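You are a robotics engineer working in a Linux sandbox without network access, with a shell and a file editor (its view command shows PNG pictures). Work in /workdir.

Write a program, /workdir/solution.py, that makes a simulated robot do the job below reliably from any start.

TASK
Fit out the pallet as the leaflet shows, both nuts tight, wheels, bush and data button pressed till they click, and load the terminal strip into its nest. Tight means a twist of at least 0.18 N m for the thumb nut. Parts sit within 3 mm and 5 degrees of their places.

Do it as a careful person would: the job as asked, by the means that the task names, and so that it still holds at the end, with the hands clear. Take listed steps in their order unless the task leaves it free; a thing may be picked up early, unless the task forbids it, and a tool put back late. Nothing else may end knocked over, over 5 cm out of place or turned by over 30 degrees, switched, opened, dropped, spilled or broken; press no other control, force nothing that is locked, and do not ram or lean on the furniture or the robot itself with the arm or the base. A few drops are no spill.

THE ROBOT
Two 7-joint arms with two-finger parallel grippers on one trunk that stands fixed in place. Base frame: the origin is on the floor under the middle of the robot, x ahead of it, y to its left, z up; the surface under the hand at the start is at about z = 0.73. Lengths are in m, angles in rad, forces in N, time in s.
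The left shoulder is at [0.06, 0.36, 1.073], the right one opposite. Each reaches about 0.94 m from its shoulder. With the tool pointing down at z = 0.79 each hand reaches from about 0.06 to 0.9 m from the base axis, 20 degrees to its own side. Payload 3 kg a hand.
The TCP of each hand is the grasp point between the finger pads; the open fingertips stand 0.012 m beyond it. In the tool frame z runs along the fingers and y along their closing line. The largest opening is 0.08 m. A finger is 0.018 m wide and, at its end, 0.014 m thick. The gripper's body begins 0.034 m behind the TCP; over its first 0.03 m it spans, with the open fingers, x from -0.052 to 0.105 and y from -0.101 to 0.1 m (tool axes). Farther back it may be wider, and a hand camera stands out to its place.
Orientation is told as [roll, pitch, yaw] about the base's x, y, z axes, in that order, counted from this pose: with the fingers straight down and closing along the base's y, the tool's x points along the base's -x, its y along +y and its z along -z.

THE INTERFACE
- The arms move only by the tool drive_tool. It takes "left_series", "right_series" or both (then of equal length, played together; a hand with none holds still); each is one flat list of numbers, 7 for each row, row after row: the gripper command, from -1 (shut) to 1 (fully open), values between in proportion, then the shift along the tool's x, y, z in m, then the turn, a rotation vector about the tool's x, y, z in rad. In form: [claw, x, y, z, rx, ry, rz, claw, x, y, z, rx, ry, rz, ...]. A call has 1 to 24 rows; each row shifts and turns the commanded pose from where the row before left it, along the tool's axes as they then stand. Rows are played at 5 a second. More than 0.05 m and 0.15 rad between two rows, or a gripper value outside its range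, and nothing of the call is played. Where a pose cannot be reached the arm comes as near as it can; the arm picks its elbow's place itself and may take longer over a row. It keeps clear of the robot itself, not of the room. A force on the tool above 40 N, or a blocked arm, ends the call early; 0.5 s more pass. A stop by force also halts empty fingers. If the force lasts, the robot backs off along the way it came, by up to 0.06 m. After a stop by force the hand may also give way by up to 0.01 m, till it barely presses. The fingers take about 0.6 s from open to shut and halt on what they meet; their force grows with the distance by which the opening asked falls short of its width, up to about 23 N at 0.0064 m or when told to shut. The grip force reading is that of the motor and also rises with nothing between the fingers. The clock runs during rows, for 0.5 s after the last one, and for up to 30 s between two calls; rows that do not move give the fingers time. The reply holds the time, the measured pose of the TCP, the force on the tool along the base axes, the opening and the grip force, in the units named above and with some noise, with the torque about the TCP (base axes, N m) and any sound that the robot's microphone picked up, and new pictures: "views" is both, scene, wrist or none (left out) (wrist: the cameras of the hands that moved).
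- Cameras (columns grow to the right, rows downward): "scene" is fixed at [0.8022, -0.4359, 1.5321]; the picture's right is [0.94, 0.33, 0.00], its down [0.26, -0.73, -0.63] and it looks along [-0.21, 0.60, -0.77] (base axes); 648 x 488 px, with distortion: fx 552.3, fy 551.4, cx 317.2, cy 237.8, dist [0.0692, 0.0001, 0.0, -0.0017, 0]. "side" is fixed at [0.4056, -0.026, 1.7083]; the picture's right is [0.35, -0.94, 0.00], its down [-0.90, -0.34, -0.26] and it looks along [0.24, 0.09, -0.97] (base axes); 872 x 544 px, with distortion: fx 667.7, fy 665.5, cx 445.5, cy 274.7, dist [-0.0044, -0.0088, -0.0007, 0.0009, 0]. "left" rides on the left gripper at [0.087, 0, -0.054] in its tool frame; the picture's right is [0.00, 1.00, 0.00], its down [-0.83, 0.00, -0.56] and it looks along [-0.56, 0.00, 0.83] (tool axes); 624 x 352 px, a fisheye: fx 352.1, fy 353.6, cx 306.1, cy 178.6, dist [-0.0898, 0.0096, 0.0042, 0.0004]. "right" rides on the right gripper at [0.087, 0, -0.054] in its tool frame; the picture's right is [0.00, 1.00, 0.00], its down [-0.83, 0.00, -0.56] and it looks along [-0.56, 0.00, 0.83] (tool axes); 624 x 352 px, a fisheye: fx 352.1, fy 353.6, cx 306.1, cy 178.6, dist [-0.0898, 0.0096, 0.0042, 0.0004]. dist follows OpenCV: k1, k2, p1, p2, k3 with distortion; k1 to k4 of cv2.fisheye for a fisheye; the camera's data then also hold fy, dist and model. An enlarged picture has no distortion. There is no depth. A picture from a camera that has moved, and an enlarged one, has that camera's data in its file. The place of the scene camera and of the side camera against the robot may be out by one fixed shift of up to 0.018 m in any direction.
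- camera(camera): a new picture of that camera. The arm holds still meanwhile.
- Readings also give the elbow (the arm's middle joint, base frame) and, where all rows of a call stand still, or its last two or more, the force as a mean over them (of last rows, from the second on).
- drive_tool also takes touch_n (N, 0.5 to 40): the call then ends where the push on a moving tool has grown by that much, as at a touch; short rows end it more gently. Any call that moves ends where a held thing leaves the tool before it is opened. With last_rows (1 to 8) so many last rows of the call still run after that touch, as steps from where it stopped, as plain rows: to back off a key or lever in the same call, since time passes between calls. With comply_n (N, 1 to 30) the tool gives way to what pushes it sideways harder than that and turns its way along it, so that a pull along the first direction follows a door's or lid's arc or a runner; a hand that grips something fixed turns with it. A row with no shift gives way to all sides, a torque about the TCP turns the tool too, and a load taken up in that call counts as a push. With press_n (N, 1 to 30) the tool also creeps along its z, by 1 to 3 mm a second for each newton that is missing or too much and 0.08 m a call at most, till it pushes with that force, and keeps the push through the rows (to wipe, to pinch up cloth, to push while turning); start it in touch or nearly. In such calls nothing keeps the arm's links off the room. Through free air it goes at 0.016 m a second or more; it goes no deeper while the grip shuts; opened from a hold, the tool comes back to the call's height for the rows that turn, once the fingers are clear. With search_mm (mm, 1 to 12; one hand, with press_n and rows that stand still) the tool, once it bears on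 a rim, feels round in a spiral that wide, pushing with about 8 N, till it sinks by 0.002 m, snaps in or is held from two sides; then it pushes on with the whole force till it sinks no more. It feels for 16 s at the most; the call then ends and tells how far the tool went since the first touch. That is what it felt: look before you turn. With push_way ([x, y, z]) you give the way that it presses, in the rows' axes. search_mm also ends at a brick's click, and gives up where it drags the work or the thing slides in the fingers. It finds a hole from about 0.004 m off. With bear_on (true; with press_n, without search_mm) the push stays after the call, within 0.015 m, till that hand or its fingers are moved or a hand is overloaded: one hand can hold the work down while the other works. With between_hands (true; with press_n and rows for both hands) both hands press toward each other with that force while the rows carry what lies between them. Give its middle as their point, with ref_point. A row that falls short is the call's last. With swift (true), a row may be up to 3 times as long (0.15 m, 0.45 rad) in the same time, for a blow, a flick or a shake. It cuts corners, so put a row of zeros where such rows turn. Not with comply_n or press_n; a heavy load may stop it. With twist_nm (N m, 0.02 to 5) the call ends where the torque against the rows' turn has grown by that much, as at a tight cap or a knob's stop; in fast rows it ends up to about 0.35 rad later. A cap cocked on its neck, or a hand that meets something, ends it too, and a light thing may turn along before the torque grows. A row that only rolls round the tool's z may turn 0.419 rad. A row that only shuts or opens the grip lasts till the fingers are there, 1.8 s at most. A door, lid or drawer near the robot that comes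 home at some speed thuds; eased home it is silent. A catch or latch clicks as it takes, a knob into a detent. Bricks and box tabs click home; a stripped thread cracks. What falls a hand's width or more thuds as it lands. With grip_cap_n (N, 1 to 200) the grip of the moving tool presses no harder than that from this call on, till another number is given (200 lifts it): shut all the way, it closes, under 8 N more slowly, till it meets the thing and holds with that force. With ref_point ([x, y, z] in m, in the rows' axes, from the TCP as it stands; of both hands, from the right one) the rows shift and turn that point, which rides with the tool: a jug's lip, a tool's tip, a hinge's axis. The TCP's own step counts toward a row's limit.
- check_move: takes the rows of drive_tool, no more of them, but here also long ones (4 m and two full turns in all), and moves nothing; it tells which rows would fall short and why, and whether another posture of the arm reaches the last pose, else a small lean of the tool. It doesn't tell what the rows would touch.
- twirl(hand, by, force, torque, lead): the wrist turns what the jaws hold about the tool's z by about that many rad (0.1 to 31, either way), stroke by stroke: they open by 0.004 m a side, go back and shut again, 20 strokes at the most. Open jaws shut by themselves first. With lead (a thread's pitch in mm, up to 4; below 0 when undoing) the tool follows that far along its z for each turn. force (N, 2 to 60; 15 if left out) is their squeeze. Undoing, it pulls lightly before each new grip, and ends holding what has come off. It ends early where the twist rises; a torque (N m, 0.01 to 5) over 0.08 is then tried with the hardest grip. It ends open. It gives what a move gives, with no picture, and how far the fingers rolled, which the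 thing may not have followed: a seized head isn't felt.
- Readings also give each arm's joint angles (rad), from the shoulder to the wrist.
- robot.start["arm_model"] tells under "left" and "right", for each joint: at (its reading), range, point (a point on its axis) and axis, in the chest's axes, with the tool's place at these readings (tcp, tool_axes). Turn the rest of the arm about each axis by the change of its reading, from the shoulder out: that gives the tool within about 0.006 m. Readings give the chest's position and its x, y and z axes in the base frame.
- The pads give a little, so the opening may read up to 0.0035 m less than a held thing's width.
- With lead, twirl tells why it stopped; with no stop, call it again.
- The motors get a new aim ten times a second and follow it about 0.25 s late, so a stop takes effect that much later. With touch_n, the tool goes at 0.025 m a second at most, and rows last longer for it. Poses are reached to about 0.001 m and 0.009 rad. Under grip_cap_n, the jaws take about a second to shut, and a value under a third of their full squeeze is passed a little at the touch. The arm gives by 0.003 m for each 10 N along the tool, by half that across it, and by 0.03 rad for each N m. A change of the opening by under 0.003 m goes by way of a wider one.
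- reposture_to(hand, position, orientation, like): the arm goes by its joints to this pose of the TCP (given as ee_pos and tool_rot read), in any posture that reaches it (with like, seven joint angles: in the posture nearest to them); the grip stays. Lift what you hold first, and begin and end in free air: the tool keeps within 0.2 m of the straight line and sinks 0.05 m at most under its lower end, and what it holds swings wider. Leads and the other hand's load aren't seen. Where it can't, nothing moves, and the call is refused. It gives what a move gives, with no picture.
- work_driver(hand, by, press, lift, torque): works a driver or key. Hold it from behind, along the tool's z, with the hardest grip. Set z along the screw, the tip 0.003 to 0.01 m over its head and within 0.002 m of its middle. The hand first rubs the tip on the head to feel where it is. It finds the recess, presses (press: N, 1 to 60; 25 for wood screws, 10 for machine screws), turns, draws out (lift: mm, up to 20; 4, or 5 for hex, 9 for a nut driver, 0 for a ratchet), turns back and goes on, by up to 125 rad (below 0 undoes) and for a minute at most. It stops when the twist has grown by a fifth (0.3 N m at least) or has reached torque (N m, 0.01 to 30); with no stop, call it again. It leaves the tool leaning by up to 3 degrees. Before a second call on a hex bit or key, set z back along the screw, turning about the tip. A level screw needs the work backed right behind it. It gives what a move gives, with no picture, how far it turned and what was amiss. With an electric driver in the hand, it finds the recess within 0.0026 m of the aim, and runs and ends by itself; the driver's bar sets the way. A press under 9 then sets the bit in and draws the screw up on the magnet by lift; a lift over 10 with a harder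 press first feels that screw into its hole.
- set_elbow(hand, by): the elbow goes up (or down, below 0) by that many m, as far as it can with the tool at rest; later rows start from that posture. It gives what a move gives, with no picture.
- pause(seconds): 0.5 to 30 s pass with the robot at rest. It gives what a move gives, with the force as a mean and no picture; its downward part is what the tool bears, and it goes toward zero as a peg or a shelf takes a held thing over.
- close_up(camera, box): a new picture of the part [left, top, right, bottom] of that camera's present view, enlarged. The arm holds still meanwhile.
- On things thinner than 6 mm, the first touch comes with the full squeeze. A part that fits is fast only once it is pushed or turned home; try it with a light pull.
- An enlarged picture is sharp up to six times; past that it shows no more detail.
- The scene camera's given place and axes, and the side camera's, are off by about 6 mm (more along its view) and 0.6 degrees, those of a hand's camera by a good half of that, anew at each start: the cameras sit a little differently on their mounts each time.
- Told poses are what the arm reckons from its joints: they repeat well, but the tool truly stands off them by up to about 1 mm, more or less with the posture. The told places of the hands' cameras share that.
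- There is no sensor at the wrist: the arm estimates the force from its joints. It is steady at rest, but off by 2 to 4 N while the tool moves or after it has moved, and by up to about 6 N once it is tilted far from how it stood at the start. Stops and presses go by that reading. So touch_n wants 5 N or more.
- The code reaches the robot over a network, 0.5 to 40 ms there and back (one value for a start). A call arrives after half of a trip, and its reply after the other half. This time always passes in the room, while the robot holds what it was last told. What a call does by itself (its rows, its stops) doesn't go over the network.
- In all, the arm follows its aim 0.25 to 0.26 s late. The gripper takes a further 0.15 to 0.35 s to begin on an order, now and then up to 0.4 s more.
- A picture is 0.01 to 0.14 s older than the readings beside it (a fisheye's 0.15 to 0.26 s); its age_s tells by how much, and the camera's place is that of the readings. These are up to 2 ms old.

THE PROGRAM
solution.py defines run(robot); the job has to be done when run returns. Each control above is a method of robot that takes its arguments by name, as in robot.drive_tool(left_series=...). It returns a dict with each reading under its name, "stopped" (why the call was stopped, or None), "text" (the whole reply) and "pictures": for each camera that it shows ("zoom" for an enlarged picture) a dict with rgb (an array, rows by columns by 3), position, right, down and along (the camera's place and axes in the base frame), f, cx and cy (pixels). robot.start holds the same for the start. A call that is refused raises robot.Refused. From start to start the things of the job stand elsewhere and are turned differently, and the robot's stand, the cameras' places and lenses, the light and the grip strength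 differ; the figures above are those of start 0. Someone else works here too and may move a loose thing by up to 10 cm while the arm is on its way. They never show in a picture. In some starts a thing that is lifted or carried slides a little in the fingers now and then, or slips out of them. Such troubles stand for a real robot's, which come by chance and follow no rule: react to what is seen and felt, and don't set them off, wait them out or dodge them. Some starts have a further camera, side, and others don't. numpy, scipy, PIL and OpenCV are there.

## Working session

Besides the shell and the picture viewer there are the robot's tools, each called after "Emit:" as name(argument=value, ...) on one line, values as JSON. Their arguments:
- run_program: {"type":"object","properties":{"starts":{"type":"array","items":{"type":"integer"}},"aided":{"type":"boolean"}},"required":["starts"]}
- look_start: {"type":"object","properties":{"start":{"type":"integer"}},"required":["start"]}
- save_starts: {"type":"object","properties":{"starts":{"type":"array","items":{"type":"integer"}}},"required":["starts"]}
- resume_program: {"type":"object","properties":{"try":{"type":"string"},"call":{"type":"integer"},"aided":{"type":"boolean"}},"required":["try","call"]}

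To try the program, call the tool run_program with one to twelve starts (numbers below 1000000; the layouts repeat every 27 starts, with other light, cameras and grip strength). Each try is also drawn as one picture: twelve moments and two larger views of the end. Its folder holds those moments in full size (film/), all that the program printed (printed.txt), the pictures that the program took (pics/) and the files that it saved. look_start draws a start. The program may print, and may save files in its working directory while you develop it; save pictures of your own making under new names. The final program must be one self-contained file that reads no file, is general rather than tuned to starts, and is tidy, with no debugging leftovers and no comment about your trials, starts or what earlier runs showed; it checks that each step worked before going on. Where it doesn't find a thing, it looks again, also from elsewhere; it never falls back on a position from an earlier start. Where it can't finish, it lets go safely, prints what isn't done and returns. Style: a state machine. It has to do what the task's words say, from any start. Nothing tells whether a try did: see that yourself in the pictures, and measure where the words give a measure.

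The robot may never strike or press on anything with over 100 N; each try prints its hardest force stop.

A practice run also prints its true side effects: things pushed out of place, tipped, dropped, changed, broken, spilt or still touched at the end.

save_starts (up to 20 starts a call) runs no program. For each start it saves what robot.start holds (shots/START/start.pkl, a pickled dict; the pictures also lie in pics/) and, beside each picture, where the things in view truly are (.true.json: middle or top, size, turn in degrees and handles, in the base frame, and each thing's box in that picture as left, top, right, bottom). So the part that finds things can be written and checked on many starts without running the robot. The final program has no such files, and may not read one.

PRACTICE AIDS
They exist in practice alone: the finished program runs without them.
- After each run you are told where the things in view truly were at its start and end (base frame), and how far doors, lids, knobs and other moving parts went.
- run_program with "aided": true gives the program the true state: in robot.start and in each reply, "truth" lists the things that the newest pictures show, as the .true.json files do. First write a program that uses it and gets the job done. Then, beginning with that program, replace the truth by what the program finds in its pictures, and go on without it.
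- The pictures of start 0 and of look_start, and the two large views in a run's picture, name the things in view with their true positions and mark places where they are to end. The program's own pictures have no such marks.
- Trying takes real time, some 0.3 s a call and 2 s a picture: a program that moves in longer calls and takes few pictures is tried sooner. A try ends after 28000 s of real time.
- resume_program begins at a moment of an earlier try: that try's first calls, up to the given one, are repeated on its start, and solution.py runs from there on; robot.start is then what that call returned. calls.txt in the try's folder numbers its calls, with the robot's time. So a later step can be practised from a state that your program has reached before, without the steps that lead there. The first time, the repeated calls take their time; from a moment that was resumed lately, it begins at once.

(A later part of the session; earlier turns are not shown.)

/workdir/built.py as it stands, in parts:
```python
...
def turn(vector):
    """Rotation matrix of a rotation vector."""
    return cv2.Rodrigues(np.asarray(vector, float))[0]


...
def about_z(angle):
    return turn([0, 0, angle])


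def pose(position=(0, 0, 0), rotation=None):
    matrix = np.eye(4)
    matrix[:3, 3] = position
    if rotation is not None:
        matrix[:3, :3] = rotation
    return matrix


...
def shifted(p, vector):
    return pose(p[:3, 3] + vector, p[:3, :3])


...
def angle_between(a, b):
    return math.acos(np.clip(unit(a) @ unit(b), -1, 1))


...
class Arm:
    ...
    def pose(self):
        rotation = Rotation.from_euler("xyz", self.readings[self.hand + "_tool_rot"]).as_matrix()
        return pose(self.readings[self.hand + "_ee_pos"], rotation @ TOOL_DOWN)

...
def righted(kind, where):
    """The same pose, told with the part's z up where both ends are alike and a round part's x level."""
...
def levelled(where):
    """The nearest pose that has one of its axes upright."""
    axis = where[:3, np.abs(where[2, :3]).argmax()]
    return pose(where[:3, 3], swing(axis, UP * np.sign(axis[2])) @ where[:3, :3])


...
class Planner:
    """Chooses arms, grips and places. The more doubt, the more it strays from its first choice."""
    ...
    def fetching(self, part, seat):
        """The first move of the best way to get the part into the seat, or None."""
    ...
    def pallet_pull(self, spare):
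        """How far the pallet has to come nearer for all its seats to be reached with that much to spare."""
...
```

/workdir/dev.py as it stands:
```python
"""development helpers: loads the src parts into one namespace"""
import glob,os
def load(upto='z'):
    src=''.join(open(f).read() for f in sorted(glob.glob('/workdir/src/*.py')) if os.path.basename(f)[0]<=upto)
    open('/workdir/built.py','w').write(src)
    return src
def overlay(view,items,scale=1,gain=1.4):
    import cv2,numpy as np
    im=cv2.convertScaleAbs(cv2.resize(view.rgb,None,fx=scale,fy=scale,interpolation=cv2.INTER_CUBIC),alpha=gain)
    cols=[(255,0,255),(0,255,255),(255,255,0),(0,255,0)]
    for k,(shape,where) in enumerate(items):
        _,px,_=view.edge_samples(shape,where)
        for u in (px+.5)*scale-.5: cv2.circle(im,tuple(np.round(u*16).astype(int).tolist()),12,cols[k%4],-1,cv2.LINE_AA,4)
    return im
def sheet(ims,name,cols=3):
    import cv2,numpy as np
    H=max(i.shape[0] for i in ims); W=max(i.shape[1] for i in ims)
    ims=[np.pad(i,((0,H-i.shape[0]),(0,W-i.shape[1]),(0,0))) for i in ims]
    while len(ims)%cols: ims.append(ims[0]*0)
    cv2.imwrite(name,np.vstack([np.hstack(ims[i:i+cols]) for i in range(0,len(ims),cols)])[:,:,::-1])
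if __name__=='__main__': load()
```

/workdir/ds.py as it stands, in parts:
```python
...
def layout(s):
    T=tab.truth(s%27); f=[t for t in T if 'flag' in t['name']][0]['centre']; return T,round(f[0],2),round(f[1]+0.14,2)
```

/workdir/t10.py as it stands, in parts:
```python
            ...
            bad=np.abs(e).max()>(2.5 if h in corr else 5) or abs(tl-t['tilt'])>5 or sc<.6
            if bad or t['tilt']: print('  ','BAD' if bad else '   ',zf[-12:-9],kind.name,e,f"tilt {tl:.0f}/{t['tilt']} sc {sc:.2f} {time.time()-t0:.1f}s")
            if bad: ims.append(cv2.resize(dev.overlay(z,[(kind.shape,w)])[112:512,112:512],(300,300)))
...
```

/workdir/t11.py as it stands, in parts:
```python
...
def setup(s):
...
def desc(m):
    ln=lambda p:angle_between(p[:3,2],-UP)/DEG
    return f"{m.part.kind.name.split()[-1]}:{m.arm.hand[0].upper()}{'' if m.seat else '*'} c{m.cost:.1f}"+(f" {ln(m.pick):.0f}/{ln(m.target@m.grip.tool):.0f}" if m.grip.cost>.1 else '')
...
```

```bash
cd /workdir && cat src/e_bench.py src/f_finding.py
```

```text
# ---------------------------------------------------------------- what stands on the table

TABLE_TOP = 0.73
BOARD_TOP = TABLE_TOP + BOARD_THICKNESS * MM
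PLATE_TOP = BOARD_TOP + PLATE_THICKNESS * MM
PALLET, BOARD, LEAFLET, SURROUNDINGS = pallet_shape(), board_shape(), leaflet_shape(), surroundings_shape()
BOARD_SLAB = Shape(10).block(*BOARD_HALF, -BOARD_THICKNESS, 0)
ROUND = 24


@dataclass(frozen=True, eq=False)
class Kind:
    """A sort of part. Lengths are in mm, in its own frame, where z is up once it is fitted."""
    name: str
    shape: Shape
    colour: str
    spins: int     # how many turns about z leave it looking the same
    width: float   # along x, where it is gripped
    floor: float   # the fingers stay above this z
    seats: tuple   # its places on the pallet
    seated: float  # its origin's height over the plate there
    travel: float  # how far it slides from the first touch to there
    clicks: bool = False
    reversible: bool = False
    rights_itself: float = 0  # let go at this many degrees from upright, it surely ends upright

    @cached_property
    def radius(self):
        return np.linalg.norm(np.vstack(self.shape.hulls()), axis=1).max()


DOWEL = Kind("dowel", dowel_shape(), "grey", ROUND, 8, -3, DOWEL_HOLES, 9, 9, reversible=True)
NEST = Kind("nest", nest_shape(), "black", 1, 56, -8, ((0, 0),), 8.7, 29)
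NUT = Kind("thumb nut", nut_shape(), "yellow", ROUND, 26, -6, STUDS, 33, 7, rights_itself=22)
WHEEL = Kind("wheel", wheel_shape(), "white", ROUND, 26, -6, POSTS, 9, 12, clicks=True, reversible=True, rights_itself=28)
BUTTON = Kind("data button", button_shape(), "blue", ROUND, 24, -5.5, (BUTTON_HOLE,), 6.2, 9, clicks=True, rights_itself=8)
BUSH = Kind("bush", bush_shape(), "red", ROUND, 18, -6, (BUSH_HOLE,), 6.7, 9, clicks=True, rights_itself=10)
FLAG = Kind("flag", flag_shape(), "yellow", 2, 4, 2, (FLAG_SLOT,), 8, 9, reversible=True)
STRIP = Kind("terminal strip", strip_shape(), "orange", 2, 30, -2, (POCKET,), 18.7, 6)
LEAFLET_ORDER = (DOWEL, NEST, NUT, WHEEL, BUTTON, BUSH, FLAG, STRIP)


@dataclass(eq=False)
class Part:
    kind: Kind
    pose: np.ndarray
    score: float = 1.0

    @property
    def tilt(self):
        return angle_between(self.pose[:3, 2], UP)


@dataclass(eq=False)
class Seat:
    """A place on the pallet, and how far the work there has got."""
    kind: Kind
    at: tuple
    height: float
    filled: bool = False
    done: bool = False

    def on(self, pallet):
        return pallet @ pose(np.array([*self.at, self.height]) * MM)


class Terrain:
    """The height of whatever stands at each spot of the table."""
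    CORNER = np.array([0.35, -0.65])
    CELLS = (850, 1450)

    def __init__(self, things):
        self.heights = np.full(self.CELLS, TABLE_TOP, np.float32)
        hulls = [apply(where, hull) for shape, where in things for hull in shape.hulls()]
        for hull in sorted(hulls, key=lambda corners: corners[:, 2].max()):
            outline = cv2.convexHull(((hull[:, 1::-1] - self.CORNER[::-1]) / MM).round().astype(np.int32))
            cv2.fillConvexPoly(self.heights, outline, float(hull[:, 2].max()))
        self.widened = {0: self.heights}

    def under(self, points, margin=0):
        """The greatest height within margin mm of each point; with a margin below 0, the least."""
        if margin not in self.widened:
            spread, square = (cv2.dilate if margin > 0 else cv2.erode), round(0.41 * abs(margin))
            self.widened[margin] = spread(spread(self.heights, np.ones((2 * square + 1,) * 2, np.uint8)),
                                          cv2.getStructuringElement(cv2.MORPH_CROSS, (3, 3)),
                                          iterations=abs(margin) - square)
        cell = np.clip(((points[..., :2] - self.CORNER) / MM + 0.5).astype(int), 0, np.array(self.CELLS) - 1)
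        return self.widened[margin][cell[..., 0], cell[..., 1]]

    def gap(self, points, margin=0):
        return (points[..., 2] - self.under(points, margin)).min(-1)



class Bench:
    """All that is known of the table."""

    def __init__(self):
        self.board = self.pallet = self.leaflet = None
        self.loose = []
        self.seats = [Seat(kind, at, kind.seated) for kind in LEAFLET_ORDER for at in kind.seats]

    def fitted(self, without=None):
        return [(seat.kind.shape, seat.on(self.pallet)) for seat in self.seats if seat.filled and seat is not without]

    def holders(self):
        """The kinds that stand in holders on the board, each with its pose there."""
        places = [(DOWEL, (*at, 18)) for at in DOWEL_HOLDERS] + [(FLAG, (*FLAG_HOLDER, 17))]
        return [(kind, self.board @ pose(np.array(place) * MM)) for kind, place in places]

    def things(self, without=None, with_pallet=True):
        furniture = [(BOARD, self.board), (LEAFLET, self.leaflet), (SURROUNDINGS, self.board)]
        loose = [(part.kind.shape, part.pose) for part in self.loose if part is not without]
        return furniture + [(PALLET, self.pallet)] * with_pallet + self.fitted(without) + loose

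    def terrain(self, without=None, more=()):
        return Terrain(self.things(without) + list(more))

    def ground(self):
        """What a loose part can lie on."""
        return Terrain([(BOARD_SLAB, self.board), (PALLET, self.pallet)] + self.fitted())


# ---------------------------------------------------------------- finding things

# Log brightness, log red/green and log blue/green, each less that of the kit's green board.
PALETTE = {"board": (0, 0, 0), "table": (0.25, 0.15, 0.13), "grey": (0.45, 0.26, 0.05),
           "black": (-0.6, 0.18, 0.25), "yellow": (0.1, 0.44, -0.55), "orange": (0.1, 0.8, -0.3),
           "red": (0, 0.9, 0.12), "blue": (0.1, -0.03, 0.36)}
BOARD_TONE = np.float32([4.45, -0.25, -0.03])
RECOGNISED = 0.55


def colours_of(tone):
    """For each name of the palette, where that is the nearest colour."""
    apart = [(((tone - np.float32(entry)) * np.float32([0.22, 1, 1])) ** 2).sum(-1) for entry in PALETTE.values()]
    nearest = np.argmin(apart, 0)
    return {name: nearest == index for index, name in enumerate(PALETTE)}


class Plan:
    """A picture redrawn on a level as seen from straight above, and sorted into colours."""

    def __init__(self, view, middle, half, cell, board_tone=None):
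        self.view, self.cell = view, cell
        self.corner = middle - np.array([*half, 0])
        counts = (2 * np.array(half) / cell).astype(int)
        self.points = self.point(np.stack(np.indices(counts), -1))
        pixels = view.project(self.points.reshape(-1, 3)).reshape(*counts, 2).astype(np.float32)
        self.open = ((pixels > 1) & (pixels < view.size - 2)).all(-1)
        for shape, where in view.screens:
            self.cover(shape, where, 10 * MM)
        red, green, blue = cv2.split(cv2.remap(view.log, pixels, None, cv2.INTER_LINEAR))
        tone = np.stack([(red + green + blue) / 3, red - green, blue - green], -1)
        if board_tone is None:
            on_board = colours_of(tone - BOARD_TONE)["board"] & self.open
            board_tone = np.median(tone[on_board], 0) if on_board.sum() > 2000 else BOARD_TONE
        self.board_tone = board_tone
        self.colours = colours_of(tone - board_tone)
        light = np.clip((tone[..., 0] - board_tone[0]) * self.open * 100 + 100, 0, 255).astype(np.uint8)
        around = cv2.medianBlur(light, 2 * round(30 * MM / cell) + 1)
        self.colours["white"] = self.colours["grey"] & (light > around.astype(int) + 12)

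    def point(self, cells):
        return self.corner + np.concatenate([cells, np.zeros_like(cells[..., :1])], -1) * self.cell

    def disc(self, radius):
        return cv2.getStructuringElement(cv2.MORPH_ELLIPSE, (2 * round(radius / self.cell) + 1,) * 2)

    def outline(self, shape, where, margin=0.0):
        """Where a thing appears on the plan."""
        mask, eye = np.zeros(self.points.shape[:2], np.uint8), self.view.eye
        for hull in shape.hulls():
            rays = unit(apply(where, hull) - eye)
            points = eye + rays * (self.corner[2] - eye[2]) / np.minimum(rays[:, 2:], -0.05)
            cells = ((points - self.corner)[:, 1::-1] / self.cell).round().astype(np.int32)
            cv2.fillConvexPoly(mask, cv2.convexHull(cells), 1)
        return cv2.dilate(mask, self.disc(margin)) > 0

    def cover(self, shape, where, margin=3 * MM):
        """Leaves a known thing out of all further search."""
        self.open &= ~self.outline(shape, where, margin)

    def rectangle(self, mask):
        """The level pose, long side along y, and the size of the largest patch."""
        count, labels, stats, _ = cv2.connectedComponentsWithStats(mask.astype(np.uint8))
        if count < 2:
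            return None, np.zeros(2)
        label = 1 + stats[1:, cv2.CC_STAT_AREA].argmax()
        middle, size, angle = cv2.minAreaRect(np.argwhere(labels == label).astype(np.float32))
        yaw = wrap(2 * (angle + 90 * (size[0] > size[1])) * DEG) / 2
        return pose(self.point(np.array(middle)), about_z(yaw)), np.sort(size) * self.cell

    def best_spot(self, kind):
        """The level pose where the plan looks most like that kind of part, or None."""
        mask = (self.colours[kind.colour] & self.open).astype(np.uint8)
        if kind.spins == ROUND:
            radius = kind.width * MM / 2
            inner, outer, hole = self.disc(0.8 * radius), self.disc(1.5 * radius), self.disc(0.4 * radius)
            inner, rim, hole = (np.pad(part, (len(outer) - len(part)) // 2) for part in (inner, self.disc(1.15 * radius), hole))
            kernel = (inner - hole) / (inner - hole).sum() - (outer - rim) / (outer - rim).sum() * 0.8
            share = cv2.GaussianBlur(cv2.filter2D(mask.astype(np.float32), -1, kernel), (0, 0), 1.5 * MM / self.cell)
            return pose(self.points.reshape(-1, 3)[share.argmax()]) if share.max() > 0.42 else None
        mask = cv2.morphologyEx(mask, cv2.MORPH_CLOSE, self.disc(4 * MM))
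        return self.rectangle(cv2.morphologyEx(mask, cv2.MORPH_OPEN, self.disc(max(kind.width, 10) * MM / 3)))[0]


def find_board(view):
    plan = Plan(view, np.array([0.75, 0.05, BOARD_TOP]), (0.3, 0.6), 2 * MM)
    green = cv2.morphologyEx((plan.colours["board"] & plan.open).astype(np.uint8), cv2.MORPH_OPEN, plan.disc(3 * MM))
    where, size = plan.rectangle(green)
    if np.abs(size - 2 * MM * np.array(BOARD_HALF)).max() > 25 * MM:
        return None
    return fit(BOARD, where, [view], (15, 15, 0.1, 0.05, 0.05, 2), (12, 8, 5, 3))[0]


def find_pallet(view, board):
    plan = Plan(view, raised(board, PLATE_THICKNESS * MM)[:3, 3], (0.2, 0.33), 2 * MM)
    grey = plan.colours["grey"] & plan.open & plan.outline(BOARD_SLAB, board)
    grey = cv2.morphologyEx(grey.astype(np.uint8), cv2.MORPH_CLOSE, plan.disc(2 * MM))
    where, size = plan.rectangle(cv2.morphologyEx(grey, cv2.MORPH_OPEN, plan.disc(20 * MM)))
    if np.abs(size - 2 * MM * np.array(PLATE_HALF)).max() > 20 * MM:
        return None
    return fit(PALLET, where, [view], (10, 10, 0.1, 0.05, 0.05, 4), (10, 6, 4, 2.5))[0]


def find_leaflet(views, board):
    """The leaflet behind the board: first along the board's edge by its white, then by its outline."""
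    behind = board @ pose((BOARD_HALF[0] * MM + 8 * MM, 0, -BOARD_THICKNESS * MM))
    votes = 0
    for view in views:
        plan = Plan(view, apply(behind, [0.03, 0, 0.035]), (0.008, 0.4), 2 * MM, Plan(
            view, board[:3, 3], (0.12, 0.3), 3 * MM).board_tone)
        votes = votes + ((1.0 * ~(plan.colours["table"] | plan.colours["board"]) - 0.5) * plan.open).sum(0)
    best = np.convolve(votes, np.ones(LEAFLET_HALF_WIDTH + 1), "same").argmax()
    start = shifted(behind, [0, plan.points[0, best, 1] - behind[1, 3], 0])
    return fit(LEAFLET, start, views, (8, 10, 0.1, 0.05, 0.05, 1.5), (12, 8, 5, 3))[0]


def postures(kind, heading):
    """The ways that a part may lie, the likeliest first. heading is its long side's turn."""
    if kind.spins == ROUND:
        rings = ((0, 1), (20, 8), (38, 10), (56, 12), (90, 18), (180, 1))
        return [about_z(2 * math.pi * index / count) @ about_x(tilt * DEG)
                for tilt, count in rings for index in range(count)]
    if kind is FLAG:
        return [about_z(heading + yaw * DEG) @ about_y(tilt * DEG)
                for tilt, yaws in ((0, (0, 90)), (90, range(0, 180, 15))) for yaw in yaws]
    tilts = (np.eye(3), about_x(8 * DEG), about_x(-8 * DEG), about_y(15 * DEG), about_y(-15 * DEG),
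             about_y(90 * DEG), about_y(180 * DEG))
    return [about_z(heading + yaw) @ tilt for tilt in tilts for yaw in (0, math.pi)]


def righted(kind, where):
    """The same pose, told with the part's z up where both ends are alike and a round part's x level."""
    if kind.reversible and where[2, 2] < 0:
        where = where @ pose(rotation=about_x(math.pi))
    if kind.spins != ROUND:
        return where
    axis = where[:3, 2]
    bearing = math.atan2(axis[0], -axis[1]) if abs(axis[2]) < 0.9999 else 0.0
    return pose(where[:3, 3], about_z(bearing) @ about_x(angle_between(axis, UP)))


def levelled(where):
    """The nearest pose that has one of its axes upright."""
    axis = where[:3, np.abs(where[2, :3]).argmax()]
    return pose(where[:3, 3], swing(axis, UP * np.sign(axis[2])) @ where[:3, :3])


def lowered(shape, where, view, ground):
    """The pose, moved along the line of sight till the part lies on the ground."""
    sight = (where[:3, 3] - view.eye) / (where[2, 3] - view.eye[2])
    shifts = np.outer(np.arange(TABLE_TOP, PLATE_TOP + 0.06, MM) - where[2, 3], sight)
    gaps = ground.gap(apply(where, shape.skin) + shifts[:, None], -3)
    first = np.argmax(gaps > 0)
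    return shifted(where, shifts[first] - sight * min(gaps[first], MM))


def settle(kind, where, view, ground):
    """Refines the pose of a loose part, which lies level if it nearly does. Returns it and its agreement."""
    shape, reaches = kind.shape, (1.5, 1, 0.6, 0.4)
    where, score = fit(shape, where, [view], (3, 3, 1.5, 10, 10, 10), reaches, prior=lowered(shape, where, view, ground))
    on_flat = np.ptp(ground.under(apply(where, shape.skin), 2)) < 2 * MM
    if np.linalg.norm(difference(levelled(where), where)[3:]) < (25 if on_flat else 10) * DEG:
        level = lowered(shape, levelled(where), view, ground)
        level, level_score = fit(shape, level, [view], (3, 3, 0.4, 0.1, 0.1, 10), reaches)
        if level_score > score - (0.12 if on_flat else 0.05):
            where, score = level, level_score
    return righted(kind, where), score


def identify(kind, spot, view, ground):
    """How a part lies that the view shows near the spot: its pose and agreement."""
    def merit(guess):
        where, score = guess
        return (score - 0.3) * math.sqrt(len(view.edge_samples(shape, where)[0])) * (1 + 0.08 * where[2, 2])

    shape, guesses = kind.shape, []
    for rotation in postures(kind, yaw_of(spot)):
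        where = lowered(shape, pose(spot[:3, 3], rotation), view, ground)
        where = lowered(shape, view.best_shift(shape, where, 9 * MM), view, ground)
        reaches = (3, 2, 1, 0.6) if kind.width >= 30 else (1.5, 1, 0.6)
        guesses.append(fit(shape, where, [view], (4, 4, 1.5, 8, 8, 8), reaches))
    likeliest = sorted(guesses, key=merit, reverse=True)[:5]
    return max((settle(kind, where, view, ground) for where, _ in likeliest), key=merit)
```

```bash
cd /workdir && cat src/g_planning.py; cat t11.py
```

```text
# ---------------------------------------------------------------- planning grips and ways

PAD_POINT, PAD_TIP, PAD_HALF = 6, 12.5, 9  # mm: the point of the pad that takes a part, its end, its half width
PICK_PLAY, RELEASE_PLAY = 5, 2.5           # mm between each open finger and the part
LEAST_SPARE_REACH = 0.012
ROLL_MARGIN = 0.45
RELAY_COST = 5


def box_skin(low, high, spacing):
    """Points on the faces of a box given in mm."""
    lines = [np.linspace(a, b, math.ceil((b - a) / spacing) + 1) for a, b in zip(low, high)]
    grid = np.stack(np.meshgrid(*lines), -1).reshape(-1, 3)
    return grid[((grid == low) | (grid == high)).any(1)] * MM


# The hand's body, the box on its back, the camera with its bracket, and the last link, in the tool frame.
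HAND_SKIN = np.vstack([box_skin((-20, -101, -90), (20, 101, -34), 14), box_skin((-52, -42, -95), (-24, 42, -60), 14),
                       box_skin((20, -15, -95), (75, 15, -66), 15), box_skin((70, -24, -72), (98, 24, -54), 14),
                       box_skin((80, -24, -100), (112, 24, -74), 16), box_skin((-40, -40, -230), (40, 40, -100), 40)])
WRIST_SKIN = 0.07 * unit(np.array([p for p in itertools.product((-1, 0, 1), repeat=3) if any(p)], float))


@cache
def finger_skin(width, play):
    """The room that the fingers take between holding that width and standing off it by play."""
    one = np.vstack([box_skin((-half, width / 2, near), (half, width / 2 + play + thickness, far), 4 if far > 10 else 7)
                     for near, far, thickness, half in FINGER_SECTIONS])
    return np.vstack([one, one * [1, -1, 1]])


def carried(poses, points):
    """The points of the tool frame for each of many poses."""
    return points @ poses[:, :3, :3].transpose(0, 2, 1) + poses[:, None, :3, 3]


def pose_costs(arm, poses, terrain, fingers):
    """How awkward each tool pose is; infinite if it is out of reach or would hit something."""
    spare, roll, wrist = arm.posture(poses)
    low, high = arm.roll_range
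    slant = np.abs(poses[:, 2, 1])
    possible = (spare > LEAST_SPARE_REACH) & (roll > low + ROLL_MARGIN) & (roll < high - ROLL_MARGIN) & (slant < 0.4)
    costs = np.where(possible & (poses[:, 2, 2] < -0.45),
                     60 * np.maximum(0.035 - spare, 0) + 0.25 * np.abs(roll) + 5 * slant, np.inf)
    left = np.flatnonzero(np.isfinite(costs))
    body = np.minimum(terrain.gap(carried(poses[left], HAND_SKIN), 7), terrain.gap(wrist[left, None] + WRIST_SKIN, 7))
    costs[left] += np.where(body < 3 * MM, np.inf, np.maximum(1.5 - body / 0.01, 0))
    left = np.flatnonzero(np.isfinite(costs))
    points = carried(poses[left], fingers)
    for margin, penalty in ((1, np.inf), (3, 2), (6, 0.7)):
        costs[left] += np.where(terrain.gap(points, margin) < 0.4 * MM, penalty, 0)
    return costs


@dataclass
class Grip:
    """The tool's pose in a part's frame, and the width in mm that it then holds."""
    tool: np.ndarray
    width: float
    cost: float = 0.0
    onset: np.ndarray = None  # the tool's pose as it shuts, if that tips the part
    firm: bool = True         # good enough to fit the part with


def pad_depth(lean):
    """How far in mm the lowest corner of a leaning finger lies under its pad's point."""
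    return (PAD_TIP - PAD_POINT) * math.cos(lean) + PAD_HALF * abs(math.sin(lean))


def grip_pose(point, yaw, lean):
    """The tool's pose that has its pad's point at that point, given in mm."""
    rotation = tool_rotation(yaw, lean)
    return pose((np.array(point) - PAD_POINT * rotation[:, 2]) * MM, rotation)


def plain_grips(kind):
    """Grips across a part. Those that lean far serve where it lies on its side."""
    leans = {sign * lean for lean in (0, 10, 20, 30, 35, 40, 45, 50, 55, 60, 70, 80, 90) for sign in (-1, 1)}
    shifts = {NEST: (0, -20, 20, -40, 40), STRIP: (0, -12, 12)}.get(kind, (0,))
    sides = [(yaw, kind.width) for yaw in ((90, -90) if kind.spins == 1 else (90,))] + [(0, 26)] * (kind is FLAG)
    for (yaw, width), lean, shift, lift in itertools.product(sides, sorted(leans), shifts, (0, 2.5)):
        if abs(lean) > 30 and (kind is NEST or shift):
            continue
        toward_hand = unit(square_to(-tool_rotation(yaw * DEG, lean * DEG)[:, 2], UP))
        when_lying = max(0, pad_depth((90 - abs(lean)) * DEG) + 1.3 - kind.width / 2) if abs(lean) >= 30 else 0
        for offset in {0, when_lying}:
            point = offset * toward_hand + [0, shift, kind.floor + 2 + pad_depth(lean * DEG) + lift]
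            cost = abs(lean) / 12 + abs(shift) / 25 + lift / 2 + offset / 2 + 3 * (width != kind.width)
            yield Grip(grip_pose(point, yaw * DEG, lean * DEG), width, cost)


def reaching_grips(kind):
    """Grips that get at the strip or the nest where no plain one does: tipped over, or by a wall of the pocket."""
    if kind is STRIP:
        choices = [(0, 30, 0.5, tip) for tip in (-12, 12)]
    else:
        choices = [(x, width, 3, tip * np.sign(x)) for x, width in ((-25.25, 5.5), (18.25, 19.5)) for tip in (0, 6, 11)]
    for (x, width, floor, tip), yaw, shift, lean in itertools.product(choices, (90, -90), (0, -22, 22), (0, -15, 15)):
        if kind is STRIP or not lean:
            tool = grip_pose((x, shift, floor + pad_depth(lean * DEG)), yaw * DEG, lean * DEG)
            pivot = pose(np.array([x - np.sign(tip) * width / 2 * (kind is NEST), 0, floor]) * MM)
            onset = pivot @ pose(rotation=about_y(tip * DEG)) @ inverse(pivot) @ tool
            yield Grip(tool, width, 4 + abs(tip) / 5 + abs(shift) / 22 + abs(lean) / 12, onset, firm=False)


@cache
def grips_of(kind):
    """The ways to hold a part, the plainest first."""
    return sorted([*plain_grips(kind), *(reaching_grips(kind) if kind in (NEST, STRIP) else ())], key=lambda grip: grip.cost)


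def spun(kind, poses):
    """Each of the poses in all the turns that leave the part looking the same."""
    spins = np.array([pose(rotation=about_z(2 * math.pi * index / kind.spins)) for index in range(kind.spins)])
    return (np.array(poses)[:, None] @ spins).reshape(-1, 4, 4)


def alike(kind, a, b):
    """Whether two poses of a part would do equally well or badly."""
    if kind.spins != ROUND:
        return turn_between(spun(kind, [a]), b).min() < 0.1
    return angle_between(a[:3, 2], b[:3, 2]) < 0.1 and (distance(a, b) < 0.05 or a[2, 2] < 0.5)


def turn_between(poses, other):
    return np.arccos(np.clip(((poses[:, :3, :3] * other[:3, :3]).sum((1, 2)) - 1) / 2, -1, 1))


@dataclass
class Move:
    """One arm takes a part with a grip and brings it to a target: its seat or a free spot."""
    arm: Arm
    part: Part
    grip: Grip
    pick: np.ndarray
    target: np.ndarray
    cost: float
    seat: Seat = None


class Planner:
    """Chooses arms, grips and places. The more doubt, the more it strays from its first choice."""

    def __init__(self, arms, bench):
        self.arms, self.bench = arms, bench
        self.doubt = 0.0
        self.chance = np.random.default_rng(0)

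    def best(self, arm, poses, terrain, fingers, turned_from, extra=0.0):
        """The cost and the index of the best of some tool poses."""
        costs = pose_costs(arm, poses, terrain, fingers) + extra + 0.5 * turn_between(poses, turned_from)
        costs += self.doubt * self.chance.random(len(costs))
        return costs.min(), costs.argmin()

    def placing(self, arm, kind, grip, terrain, targets, turned_from):
        """The cost of bringing a held part to the best of the (pose, cost) targets, and that pose."""
        poses = spun(kind, [where for where, _ in targets])
        cost, index = self.best(arm, poses @ grip.tool, terrain, finger_skin(grip.width, RELEASE_PLAY), turned_from,
                                np.repeat([cost for _, cost in targets], kind.spins))
        return cost, poses[index]

    def moving(self, part, targets, terrain, seat=None):
        """The best way to take the part to one of the targets in one grip, or None."""
        best, poses = None, spun(part.kind, [part.pose])
        for grip, arm in itertools.product(grips_of(part.kind), self.arms):
            if not targets or (best and grip.cost >= best.cost):
                break
            if seat and not grip.firm:
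                continue
            picks = poses @ (grip.tool if grip.onset is None else grip.onset)
            cost, index = self.best(arm, picks, terrain, finger_skin(grip.width, PICK_PLAY), arm.aim)
            cost += grip.cost + 0.6 * (distance(arm.aim, arm.home) < 0.02)
            if cost < (best.cost if best else np.inf):
                more, target = self.placing(arm, part.kind, grip, terrain, targets, picks[index])
                if cost + more < (best.cost if best else np.inf):
                    best = Move(arm, part, grip, picks[index], target, cost + more, seat)
        return best

    def fitting(self, part, seat, terrain):
        return self.moving(part, [(seat.on(self.bench.pallet), 0)], terrain, seat)

    def free_spots(self, part, rotations, keep_clear=()):
        """Poses at which the part could stand on the board with room round it, each with a cost."""
        bench, spots = self.bench, []
        terrain = bench.terrain(part, keep_clear)
        grid = apply(bench.board, np.array(list(itertools.product(range(-105, 106, 21), range(-280, 281, 28), [0]))) * MM)
        far = np.max([np.linalg.norm((grid - arm.shoulder)[:, :2], axis=1) for arm in self.arms], 0)
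        for rotation in rotations:
            skin = part.kind.shape.skin @ rotation.T
            points = grid[:, None] + skin
            cramped = sum(penalty * (terrain.under(points, margin).max(1) > BOARD_TOP + MM)
                          for margin, penalty in ((8, 100), (18, 2), (30, 1)))
            costs = cramped + 100 * (terrain.under(points, -8).min(1) < BOARD_TOP - MM) + 8 * np.maximum(far - 0.72, 0)
            costs = costs + np.linalg.norm(grid - part.pose[:3, 3], axis=1)
            spots += [(pose(grid[index] - skin[:, 2].min() * UP, rotation), costs[index])
                      for index in np.argsort(costs)[:30] if costs[index] < 100]
        return spots

    def upright_spots(self, part, keep_clear=()):
        if part.kind in (DOWEL, FLAG):
            return self.empty_holders(part)
        yaws = (0,) if part.kind.spins == ROUND else np.arange(0, 360 / part.kind.spins, 45)
        return self.free_spots(part, [about_z(yaw * DEG) for yaw in yaws], keep_clear)

    def empty_holders(self, part):
        taken = [other.pose for other in self.bench.loose if other is not part]
        return [(where, 0) for kind, where in self.bench.holders()
                if kind is part.kind and all(distance(where, other) > 0.012 for other in taken)]

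    def stopovers(self, part, keep_clear):
        """Lists of targets for a part that cannot go to its seat at once, the most helpful list first."""
        yield self.upright_spots(part, keep_clear)
        turns = [about_z(yaw * DEG) for yaw in range(0, 360, 30)]
        if part.kind.rights_itself and part.tilt > 30 * DEG:
            tilt = about_x(part.kind.rights_itself * DEG)
            yield [(where, cost + 2) for where, cost in self.free_spots(part, [t @ tilt for t in turns], keep_clear)[::3]]
        if part.tilt > 40 * DEG:
            on_side = about_x(90 * DEG) if part.kind.spins == ROUND else about_y(90 * DEG)
            yield [(where, cost + 5) for where, cost in self.free_spots(part, [t @ on_side for t in turns], keep_clear)[::3]]

    def relaying(self, part, seat, terrain, keep_clear=(), may_chain=True):
        """A move to a free spot from which the part gets on to the seat, if there is one; or None."""
        for spots in itertools.islice(self.stopovers(part, keep_clear), 3 if may_chain else 2):
            for _ in range(8):
                move = self.moving(part, spots, terrain)
                if not move:
                    break
                there = Part(part.kind, levelled(move.target))
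                onward = seat and (self.fitting(there, seat, terrain) or may_chain and there.tilt > 40 * DEG
                                   and self.relaying(there, seat, terrain, may_chain=False))
                if onward or not seat:
                    move.cost += RELAY_COST + (onward.cost if onward else 0)
                    return move
                spots = [(where, cost) for where, cost in spots if not alike(part.kind, where, move.target)]
        return None

    def fetching(self, part, seat):
        """The first move of the best way to get the part into the seat, or None."""
        terrain = self.bench.terrain(part)
        direct = self.fitting(part, seat, terrain)
        if direct and direct.cost < RELAY_COST + 3:
            return direct
        moves = [move for move in (direct, self.relaying(part, seat, terrain)) if move]
        return min(moves, key=lambda move: move.cost, default=None)

    def pairing(self, parts, seats):
        """Pairs of part and seat that make the least work in all, the easiest first."""
        costs = np.zeros((len(parts), len(seats)))
        for row, part in enumerate(parts if costs.size > 1 else []):
            terrain = self.bench.terrain(part)
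            moves = (self.fitting(part, seat, terrain) for seat in seats)
            costs[row] = [min(move.cost if move else np.inf, RELAY_COST + 6) for move in moves]
        pairs = sorted(zip(*linear_sum_assignment(costs)), key=lambda pair: costs[pair])
        return [(parts[row], seats[column]) for row, column in pairs]

    def viewpoint(self, arm, point, reach, turn_by):
        """A pose from which the arm's camera sees the point, as near to that distance and turn as may be."""
        choices = list(itertools.product((1, 1.15, 1.3), (1, 0.7, 0.4, 0), (0, 10, 20, 30)))
        poses = np.array([arm.looking_at(point, reach * farther, tool_rotation(arm.bearing(point) + turn_by * share, lean * DEG))
                          for farther, share, lean in choices])
        extra = np.array([5 * farther - 4 * share + lean / 20 for farther, share, lean in choices])
        costs = pose_costs(arm, poses, self.bench.terrain(), finger_skin(80, 0)) + extra
        return poses[costs.argmin()] if np.isfinite(costs.min()) else None

    def pallet_pull(self, spare):
        """How far the pallet has to come nearer for all its seats to be reached with that much to spare."""
        def reached(seat, pallet):
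            point, lean = seat.on(pallet)[:3, 3], {NUT: 0, NEST: 3, STRIP: 3}.get(seat.kind, 18) * DEG
            return any(arm.posture(pose(point, tool_rotation(arm.bearing(point), share * lean))[None])[0] > spare
                       for arm in self.arms for share in (0, 1))

        pulls = np.arange(0, 0.1, 0.005)
        return next((pull for pull in pulls if all(reached(seat, shifted(self.bench.pallet, [-pull, 0, 0]))
                                                   for seat in self.bench.seats)), pulls[-1])

    def post_grip(self, arm):
        """A grip on the pallet's front post on the arm's own side that leaves room for the other hand."""
        pallet, (x, y) = self.bench.pallet, POSTS[2]
        choices = list(itertools.product(range(60, 121, 15), (0, 10, 20, 30)))
        poses = np.array([pallet @ grip_pose((x, y * arm.side, 3 + pad_depth(lean * DEG)), -arm.side * yaw * DEG, lean * DEG)
                          for yaw, lean in choices])
        own_side = (arm.side * carried(inverse(pallet) @ poses, HAND_SKIN)[..., 1]).min(1) > 0.012
        terrain = Terrain(self.bench.things(with_pallet=False))
        extra = np.where(own_side, [abs(yaw - 90) / 20 + lean / 30 for yaw, lean in choices], np.inf)
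        cost, index = self.best(arm, poses, terrain, finger_skin(8, 8), arm.aim, extra)
        return poses[index] if np.isfinite(cost) else None


def route(arm, goal, terrain, load=None):
    """Waypoints to the goal that lift the hand and its load, given as points in the tool frame, over all things."""
    fine = arm.way(goal, np.linspace(0, 1, 9))
    swept = sum(np.linalg.norm(difference(a, b)[3:]) for a, b in zip(fine, fine[1:]))
    count = max(1, math.ceil(max(distance(arm.aim, goal) / (0.85 * LONGEST_SHIFT), swept / (0.95 * LONGEST_TURN))))
    fine = arm.way(goal, np.linspace(0, 1, 3 * count + 1))
    points = np.vstack([HAND_SKIN, finger_skin(round(arm.opening / MM / 4) * 4, 10), *([] if load is None else [load])])
    heights = fine[:, 2, 3] + np.maximum(0.012 - terrain.gap(carried(fine, points), 7), 0)
    heights = np.minimum(np.maximum.accumulate(heights), np.maximum.accumulate(heights[::-1])[::-1])
    lifts = [(heights - fine[:, 2, 3])[max(index - 2, 0):index + 3].max() for index in range(0, len(fine), 3)]
    waypoints = [raised(waypoint, lift) for waypoint, lift in zip(fine[::3], lifts)]
    return waypoints[lifts[0] < MM:] + [goal] * int(lifts[-1] > 0)
"""planner on the true layouts"""
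import dev,ds,sys,time,pickle; exec(dev.load('g'))
np.set_printoptions(precision=0,suppress=True,linewidth=200)
KN={'nest':NEST,'wheel':WHEEL,'nut':NUT,'bush':BUSH,'button':BUTTON,'strip':STRIP,'flag':FLAG,'dowel':DOWEL}
class R: pass
def setup(s):
    r=R(); r.start=pickle.load(open(f'shots/{s}/start.pkl','rb')); rd=dict(r.start,clicks=0); arms=[Arm(r,h,rd) for h in HANDS]
    for a in arms: a.aim=a.home
    T,c,y0=ds.layout(s); b=Bench(); b.board=pose((c,y0,.74)); b.pallet=pose((c+.04,y0,.757)); b.leaflet=pose((c+.137,y0+(.057 if s==22 else 0),.73))
    for t in T:
        k=[KN[n] for n in KN if n in t['name']]
        if not k: continue
        k=k[0]; P=np.array(t['centre'])
        if any(p.kind is k and np.linalg.norm(p.pose[:3,3]-P)<.008 for p in b.loose): continue
        Rm=about_z(t['yaw']*DEG+math.pi/2)
        if t['tilt']:
            d=P-b.board[:3,3]; out=np.array([np.sign(d[0]),0,0]) if abs(d[0])-.13>abs(d[1])-.31 else np.array([0,np.sign(d[1]),0])
            if t['tilt']==90: out=about_z(np.random.rand()*6.28)[:,0]
            if k.spins!=ROUND: out=Rm[:,1]*np.sign(Rm[:,1]@out) if abs(Rm[:,1]@out)>.4 else Rm[:,0]*np.sign(Rm[:,0]@out)
            Rm=turn(np.cross(UP,out)*t['tilt']*DEG)@Rm
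        H=np.vstack(k.shape.hulls()); w=pose(P-Rm@((H.max(0)+H.min(0))/2),Rm)
        if not t['tilt'] or t['tilt']==90: w=raised(w,round(apply(w,H)[:,2].min(),2)-apply(w,H)[:,2].min())
        b.loose.append(Part(k,righted(k,w)))
    return arms,b,c,y0
def desc(m):
    ln=lambda p:angle_between(p[:3,2],-UP)/DEG
    return f"{m.part.kind.name.split()[-1]}:{m.arm.hand[0].upper()}{'' if m.seat else '*'} c{m.cost:.1f}"+(f" {ln(m.pick):.0f}/{ln(m.target@m.grip.tool):.0f}" if m.grip.cost>.1 else '')
if __name__=='__main__':
  for s in [int(a) for a in sys.argv[1:]] or range(27):
    t0=time.time(); arms,b,c,y0=setup(s); pl=Planner(arms,b); out=[]
    if pl.pallet_pull(LEAST_SPARE_REACH+.004)>0:
        pull=pl.pallet_pull(.024); goal=shifted(b.pallet,[-pull,0,0]); out.append(f'PULL {pull*1e3:.0f}'); lane=[(PALLET,goal)]
        for p in b.loose:
            if Terrain(lane).under(apply(p.pose,p.kind.shape.skin),12).max()>.745:
                m=pl.relaying(p,None,b.terrain(p),lane); out.append(desc(m) if m else 'NOCLEAR')
                if m: p.pose=m.target
        out.append(str([pl.post_grip(a) is not None for a in arms])); b.pallet=goal
    for a in arms:
        if any(pl.viewpoint(a,b.pallet[:3,3],.24,t) is None for t in(-1,0,1)): out.append('NOVIEW')
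    for k in LEAFLET_ORDER:
        for n in range(10):
            seats=[x for x in b.seats if x.kind is k and not x.filled]; parts=[p for p in b.loose if p.kind is k]
            if not seats or not parts: break
            p,seat=pl.pairing(parts,seats)[0]; m=pl.fetching(p,seat)
            if not m: out.append('FAIL '+k.name); seat.filled=True; b.loose.remove(p); continue
            if m.cost>4 or not m.seat: out.append(desc(m))
            for a in arms: a.aim=raised(m.target@m.grip.tool,.05) if a is m.arm else a.home
            if m.seat: seat.filled=True; b.loose.remove(p)
            else: p.pose=righted(k,levelled(m.target))
    print(s,f'{time.time()-t0:.0f}s',' | '.join(out),flush=True)
```

```bash
cd /workdir && cat ds.py tab.py && cat > t12.py <<'E'
import sys; sys.argv=sys.argv[:1]+sys.argv[1:]
exec(open('t11.py').read().split("if __name__")[0])
np.set_printoptions(precision=3,suppress=True,linewidth=200)
for s in (2,20,22,23):
    T,c,y0=ds.layout(s)
    print(s,c,y0,[(t['name'],t['centre'],t['size'],t['yaw'],t['tilt']) for t in T if t['tilt']==90])
E
python t12.py; ls runs/020* | head -50
```

```text
"""dataset helpers"""
import json,glob,os,cv2,numpy as np,tab
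def pic(f):
    d=json.load(open(f[:-4]+'.json')); d['rgb']=cv2.imread(f)[:,:,::-1].copy(); return d
RUNS=[108,110,112,116,119,121,124,128,130,131,132,133]
def surveys(s):
    return [(f,'left' if 'left' in f else 'right') for f in sorted(glob.glob(f'/workdir/runs/020_start{s}/pics/*.png')) if ('left' in f or 'right' in f) and '/000_' not in f]
def layout(s):
    T=tab.truth(s%27); f=[t for t in T if 'flag' in t['name']][0]['centre']; return T,round(f[0],2),round(f[1]+0.14,2)
import json,glob,sys,pickle
import numpy as np
def truth(s):
    out={}
    for c in ['side','scene','left','right']:
        try: d=json.load(open(f'shots/{s}/pics/000_{c}.true.json'))
        except: continue
        for t in d['things']:
            out.setdefault((t['name'],tuple(t['centre'])),t)
    return list(out.values())
if __name__=='__main__':
  for s in list(range(31))+[54,81,1001,52344,777777]:
    T=truth(s)
    d=pickle.load(open(f'shots/{s}/start.pkl','rb'))
    print('---',s,d['chest position'],d['left_ee_pos'],d['right_ee_pos'],d['pictures']['left']['f'],d['pictures']['right']['f'])
    by={}
    for t in T: by.setdefault(t['name'],[]).append(t)
    for n,l in sorted(by.items()):
        if 'hose' in n: continue
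        print('  ',n,' | '.join(f"{t['centre']} y{t['yaw']:.0f}"+(f" T{t['tilt']}" if t['tilt'] else '') for t in l))
2 0.7 0.11 [('index bush', [0.703, -0.255, 0.739], [0.018, 0.018, 0.021], -7.0, 90), ('blue hose plug', [0.682, -0.324, 0.747], [0.014, 0.014, 0.045], -112.0, 90)]
20 0.75 0.01 [('index bush', [0.673, -0.349, 0.739], [0.018, 0.018, 0.021], 152.0, 90), ('blue hose plug', [0.732, -0.424, 0.747], [0.014, 0.014, 0.045], -112.0, 90), ('red hose plug', [0.777, -0.424, 0.747], [0.014, 0.014, 0.045], -112.0, 90)]
22 0.75 0.06 [('index bush', [0.596, -0.115, 0.739], [0.018, 0.018, 0.021], -90.0, 90), ('blue hose plug', [0.732, -0.374, 0.747], [0.014, 0.014, 0.045], -112.0, 90)]
23 0.8 0.01 [('data button', [0.648, -0.259, 0.742], [0.024, 0.024, 0.02], -102.0, 90), ('blue hose plug', [0.782, -0.424, 0.747], [0.014, 0.014, 0.045], -112.0, 90), ('red hose plug', [0.827, -0.424, 0.747], [0.014, 0.014, 0.045], -112.0, 90)]
runs/020_start108:
calls.txt
film
film.png
pics
printed.txt
solution.py

runs/020_start110:
calls.txt
film
film.png
pics
printed.txt
solution.py

runs/020_start112:
calls.txt
film
film.png
pics
printed.txt
solution.py

runs/020_start116:
calls.txt
film
film.png
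pics
printed.txt
solution.py

runs/020_start119:
calls.txt
film
film.png
pics
printed.txt
solution.py

runs/020_start121:
calls.txt
film
film.png
pics
printed.txt
solution.py
survey.pkl

runs/020_start124:
```

```bash
cd /workdir && cat > t12.py <<'E'
import sys
exec(open('t11.py').read().split("if __name__")[0])
np.set_printoptions(precision=3,suppress=True,linewidth=200)
for s in [int(a) for a in sys.argv[1:]]:
  for yaw in range(0,360,30):
    arms,b,c,y0=setup(s); pl=Planner(arms,b); t0=time.time()
    if pl.pallet_pull(LEAST_SPARE_REACH+.004)>0: b.pallet=shifted(b.pallet,[-pl.pallet_pull(.024),0,0])
    p=[p for p in b.loose if p.tilt>1.4][0]; k=p.kind
    Rm=turn(np.cross(UP,about_z(yaw*DEG)[:,0])*90*DEG)
    p.pose=righted(k,pose(p.pose[:3,3],Rm))
    for x in b.seats:
        if LEAFLET_ORDER.index(x.kind)<LEAFLET_ORDER.index(k): x.filled=True
    b.loose=[q for q in b.loose if LEAFLET_ORDER.index(q.kind)>=LEAFLET_ORDER.index(k)]
    seat=[x for x in b.seats if x.kind is k][0]; out=[]
    for n in range(5):
        m=pl.fetching(p,seat)
        if not m: out.append('FAIL'); break
        out.append(desc(m)+f' tilt{angle_between(m.target[:3,2],UP)/DEG:.0f}')
        if m.seat: break
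        p.pose=righted(k,levelled(m.target))
    print(s,'head toward',yaw,f'{time.time()-t0:.1f}s',' | '.join(out),flush=True)
E
python t12.py 2 22 20 23; cat t10.py
```

```text
2 head toward 0 0.5s FAIL
2 head toward 30 1.5s bush:R* c36.1 20/20 tilt90 | bush:R* c18.2 45/45 tilt0 | bush:L c3.6 20/20 tilt0
2 head toward 60 0.7s bush:R* c19.6 40/40 tilt10 | bush:L c3.6 20/20 tilt0
2 head toward 90 0.7s bush:R* c20.5 40/40 tilt10 | bush:L c3.6 20/20 tilt0
2 head toward 120 0.8s bush:R* c20.3 40/40 tilt10 | bush:L c3.6 20/20 tilt0
2 head toward 150 0.4s bush:R c13.0 30/60 tilt0
2 head toward 180 0.5s FAIL
2 head toward 210 0.5s FAIL
2 head toward 240 0.5s FAIL
2 head toward 270 1.2s bush:R* c28.8 0/0 tilt90 | bush:R c9.1 55/35 tilt0
2 head toward 300 0.6s FAIL
2 head toward 330 0.5s FAIL
22 head toward 0 0.4s bush:R c12.7 50/40 tilt0
22 head toward 30 0.6s FAIL
22 head toward 60 0.6s FAIL
22 head toward 90 0.6s FAIL
22 head toward 120 0.6s FAIL
22 head toward 150 0.4s bush:R c10.0 55/35 tilt0
22 head toward 180 0.5s bush:L* c17.7 30/60 tilt0 | bush:L c3.5 20/20 tilt0
22 head toward 210 0.5s bush:L* c18.5 55/35 tilt0 | bush:R c3.5 tilt0
22 head toward 240 0.4s bush:L* c19.6 50/40 tilt0 | bush:R c3.5 tilt0
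22 head toward 270 0.5s FAIL
22 head toward 300 0.5s FAIL
22 head toward 330 0.5s FAIL
20 head toward 0 0.6s FAIL
20 head toward 30 3.9s bush:R* c39.6 10/10 tilt90 | bush:L* c20.9 20/60 tilt10 | bush:L c3.4 20/20 tilt0
20 head toward 60 3.3s bush:R* c39.7 10/10 tilt90 | bush:L* c20.9 20/60 tilt10 | bush:L c3.4 20/20 tilt0
20 head toward 90 1.5s bush:R* c37.8 10/10 tilt90 | bush:R* c18.1 50/40 tilt0 | bush:R c3.5 tilt0
20 head toward 120 0.4s bush:R* c19.5 45/45 tilt0 | bush:R c3.5 tilt0
20 head toward 150 1.2s bush:R* c28.3 10/10 tilt90 | bush:R c9.3 60/30 tilt0
20 head toward 180 1.3s bush:R* c31.9 10/10 tilt90 | bush:L c11.3 50/40 tilt0
20 head toward 210 0.5s FAIL
20 head toward 240 0.5s FAIL
20 head toward 270 1.2s bush:R* c29.8 10/10 tilt90 | bush:L c10.5 50/40 tilt0
20 head toward 300 0.6s bush:R* c24.3 20/60 tilt10 | bush:R c3.5 tilt0
20 head toward 330 0.6s FAIL
23 head toward 0 0.4s button:R* c18.4 45/45 tilt0 | button:L c4.2 20/20 tilt0
23 head toward 30 0.6s FAIL
23 head toward 60 0.6s FAIL
23 head toward 90 0.6s FAIL
23 head toward 120 0.6s FAIL
23 head toward 150 0.5s button:L* c18.1 30/60 tilt0 | button:L c4.2 20/20 tilt0
23 head toward 180 0.5s button:L* c19.6 50/40 tilt0 | button:R c4.9 20/20 tilt0
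23 head toward 210 1.5s button:R* c39.7 10/10 tilt90 | button:L* c17.2 55/35 tilt0 | button:L c4.2 20/20 tilt0
23 head toward 240 0.6s FAIL
23 head toward 270 0.6s FAIL
23 head toward 300 0.6s FAIL
23 head toward 330 0.6s FAIL
import dev,ds,sys,time; exec(dev.load('f'))
np.set_printoptions(precision=1,suppress=True,linewidth=200)
CAM=pose((0.0867,0,-0.0536),np.column_stack([[0,1,0],np.cross([-0.5625,0,0.8268],[0,1,0]),[-0.5625,0,0.8268]]))
import glob
def mk(f,corr=None):
    v=View(ds.pic(f),corr); v.screens=[(hand_shape(0.08),v.told@inverse(CAM))]; return v
KN={'nest':NEST,'wheel':WHEEL,'nut':NUT,'bush':BUSH,'button':BUTTON,'strip':STRIP,'flag':FLAG,'dowel':DOWEL}
ims=[]
for s in [int(a) for a in sys.argv[1:]] or ds.RUNS:
    T,c,y0=ds.layout(s); b=Bench(); b.board=pose((c,y0,.74)); b.pallet=pose((c+.04,y0,.757)); G=b.ground()
    sv=ds.surveys(s); Z=[(f,ds.pic(f)) for f in sorted(glob.glob(f'runs/020_start{s}/pics/*zoom.png'))]
    num=lambda f:int(f.split('/')[-1][:3]); split=min([num(f) for f,h in sv if h=='right']+[999]); corr={}
    for h in HANDS:
        P=[mk(f) for f,p in Z if p['position'][2]<1.05 and (num(f)>split)==(h=='right')]
        if len(P)>=2: corr[h],w=calibrate(P,PALLET,b.pallet); print(s,h,len(P),'pallet',(w[:3,3]-b.pallet[:3,3])*1e3,'corr',corr[h][:3,3]*1e3)
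    V=[mk(f,corr.get(h)) for f,h in sv]
    if 0: L=find_leaflet(V,b.board); print('  leaflet',(L[:3,3]-b.board[:3,3])*1e3,round(yaw_of(L)/DEG,1),'pallet',[None if (p:=find_pallet(v,b.board)) is None else (p[:3,3]-b.pallet[:3,3])[:2]*1e3 for v in V])
    for (f,h),v in zip(sv,V):
        tone=Plan(v,b.board[:3,3],(.2,.45),2*MM).board_tone
        for zf,p in Z:
            if np.linalg.norm(np.array(p['position'])-v.told[:3,3])>.003: continue
            z=mk(zf,corr.get(h)); cand=[t for t in T if any(k in t['name'] for k in KN)]
            t=min(cand,key=lambda t:np.linalg.norm(z.project(np.array(t['centre']))[0]-312)); kind=[KN[k] for k in KN if k in t['name']][0]
            if kind in(DOWEL,FLAG) : continue
            t0=time.time(); P=np.array(t['centre']); pl=Plan(z,z.on_level(z.project(P)[0],.746),[kind.radius+.012]*2,.5*MM if kind.width<30 else MM,tone)
            pl=Plan(v,z.on_level(z.project(P)[0],.746),[kind.radius+.025]*2,MM,tone); pl.cover(FLAG.shape,pose((c,y0-.14,.757)),.004); pl.cover(PALLET,b.pallet); spot=pl.best_spot(kind)
            if spot is None: print('   none',zf,t['name']); continue
            w,sc=identify(kind,spot,z,G); H=np.vstack(kind.shape.hulls()); mid=apply(w,(H.max(0)+H.min(0))/2); e=(mid-P)*1e3; tl=angle_between(w[:3,2],UP)/DEG
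            bad=np.abs(e).max()>(2.5 if h in corr else 5) or abs(tl-t['tilt'])>5 or sc<.6
            if bad or t['tilt']: print('  ','BAD' if bad else '   ',zf[-12:-9],kind.name,e,f"tilt {tl:.0f}/{t['tilt']} sc {sc:.2f} {time.time()-t0:.1f}s")
            if bad: ims.append(cv2.resize(dev.overlay(z,[(kind.shape,w)])[112:512,112:512],(300,300)))
if ims: dev.sheet(ims,'v/m.png',4)
```

```bash
cd /workdir && sed -e 's/if bad or t\[.tilt.\]: print(/if t["tilt"]==90: print(w[:3,2]*10,w[:3,3]*1e3,/' -e 's/if bad: ims/if t["tilt"]==90: ims/' t10.py > t10b.py && python t10b.py 110 128 130 131
```

```text
110 left 4 pallet [-0.4  0.8 -0.1] corr [-3.  -0.7  0.4]
[ 1. 10.  0.] [ 700.  -250.8  739. ]        028 bush [-3.4 -0.4 -0. ] tilt 90/90 sc 0.62 0.8s
128 left 4 pallet [-1.  -0.8 -0.3] corr [ 0.7 -0.5 12.2]
130 left 4 pallet [ 1.2 -0.1  0.7] corr [ 3.3 -0.2  6.6]
[-10.   0.  -0.] [ 591.2 -113.1  738.9]        034 bush [-0.1  1.9 -0.1] tilt 90/90 sc 0.71 0.9s
```

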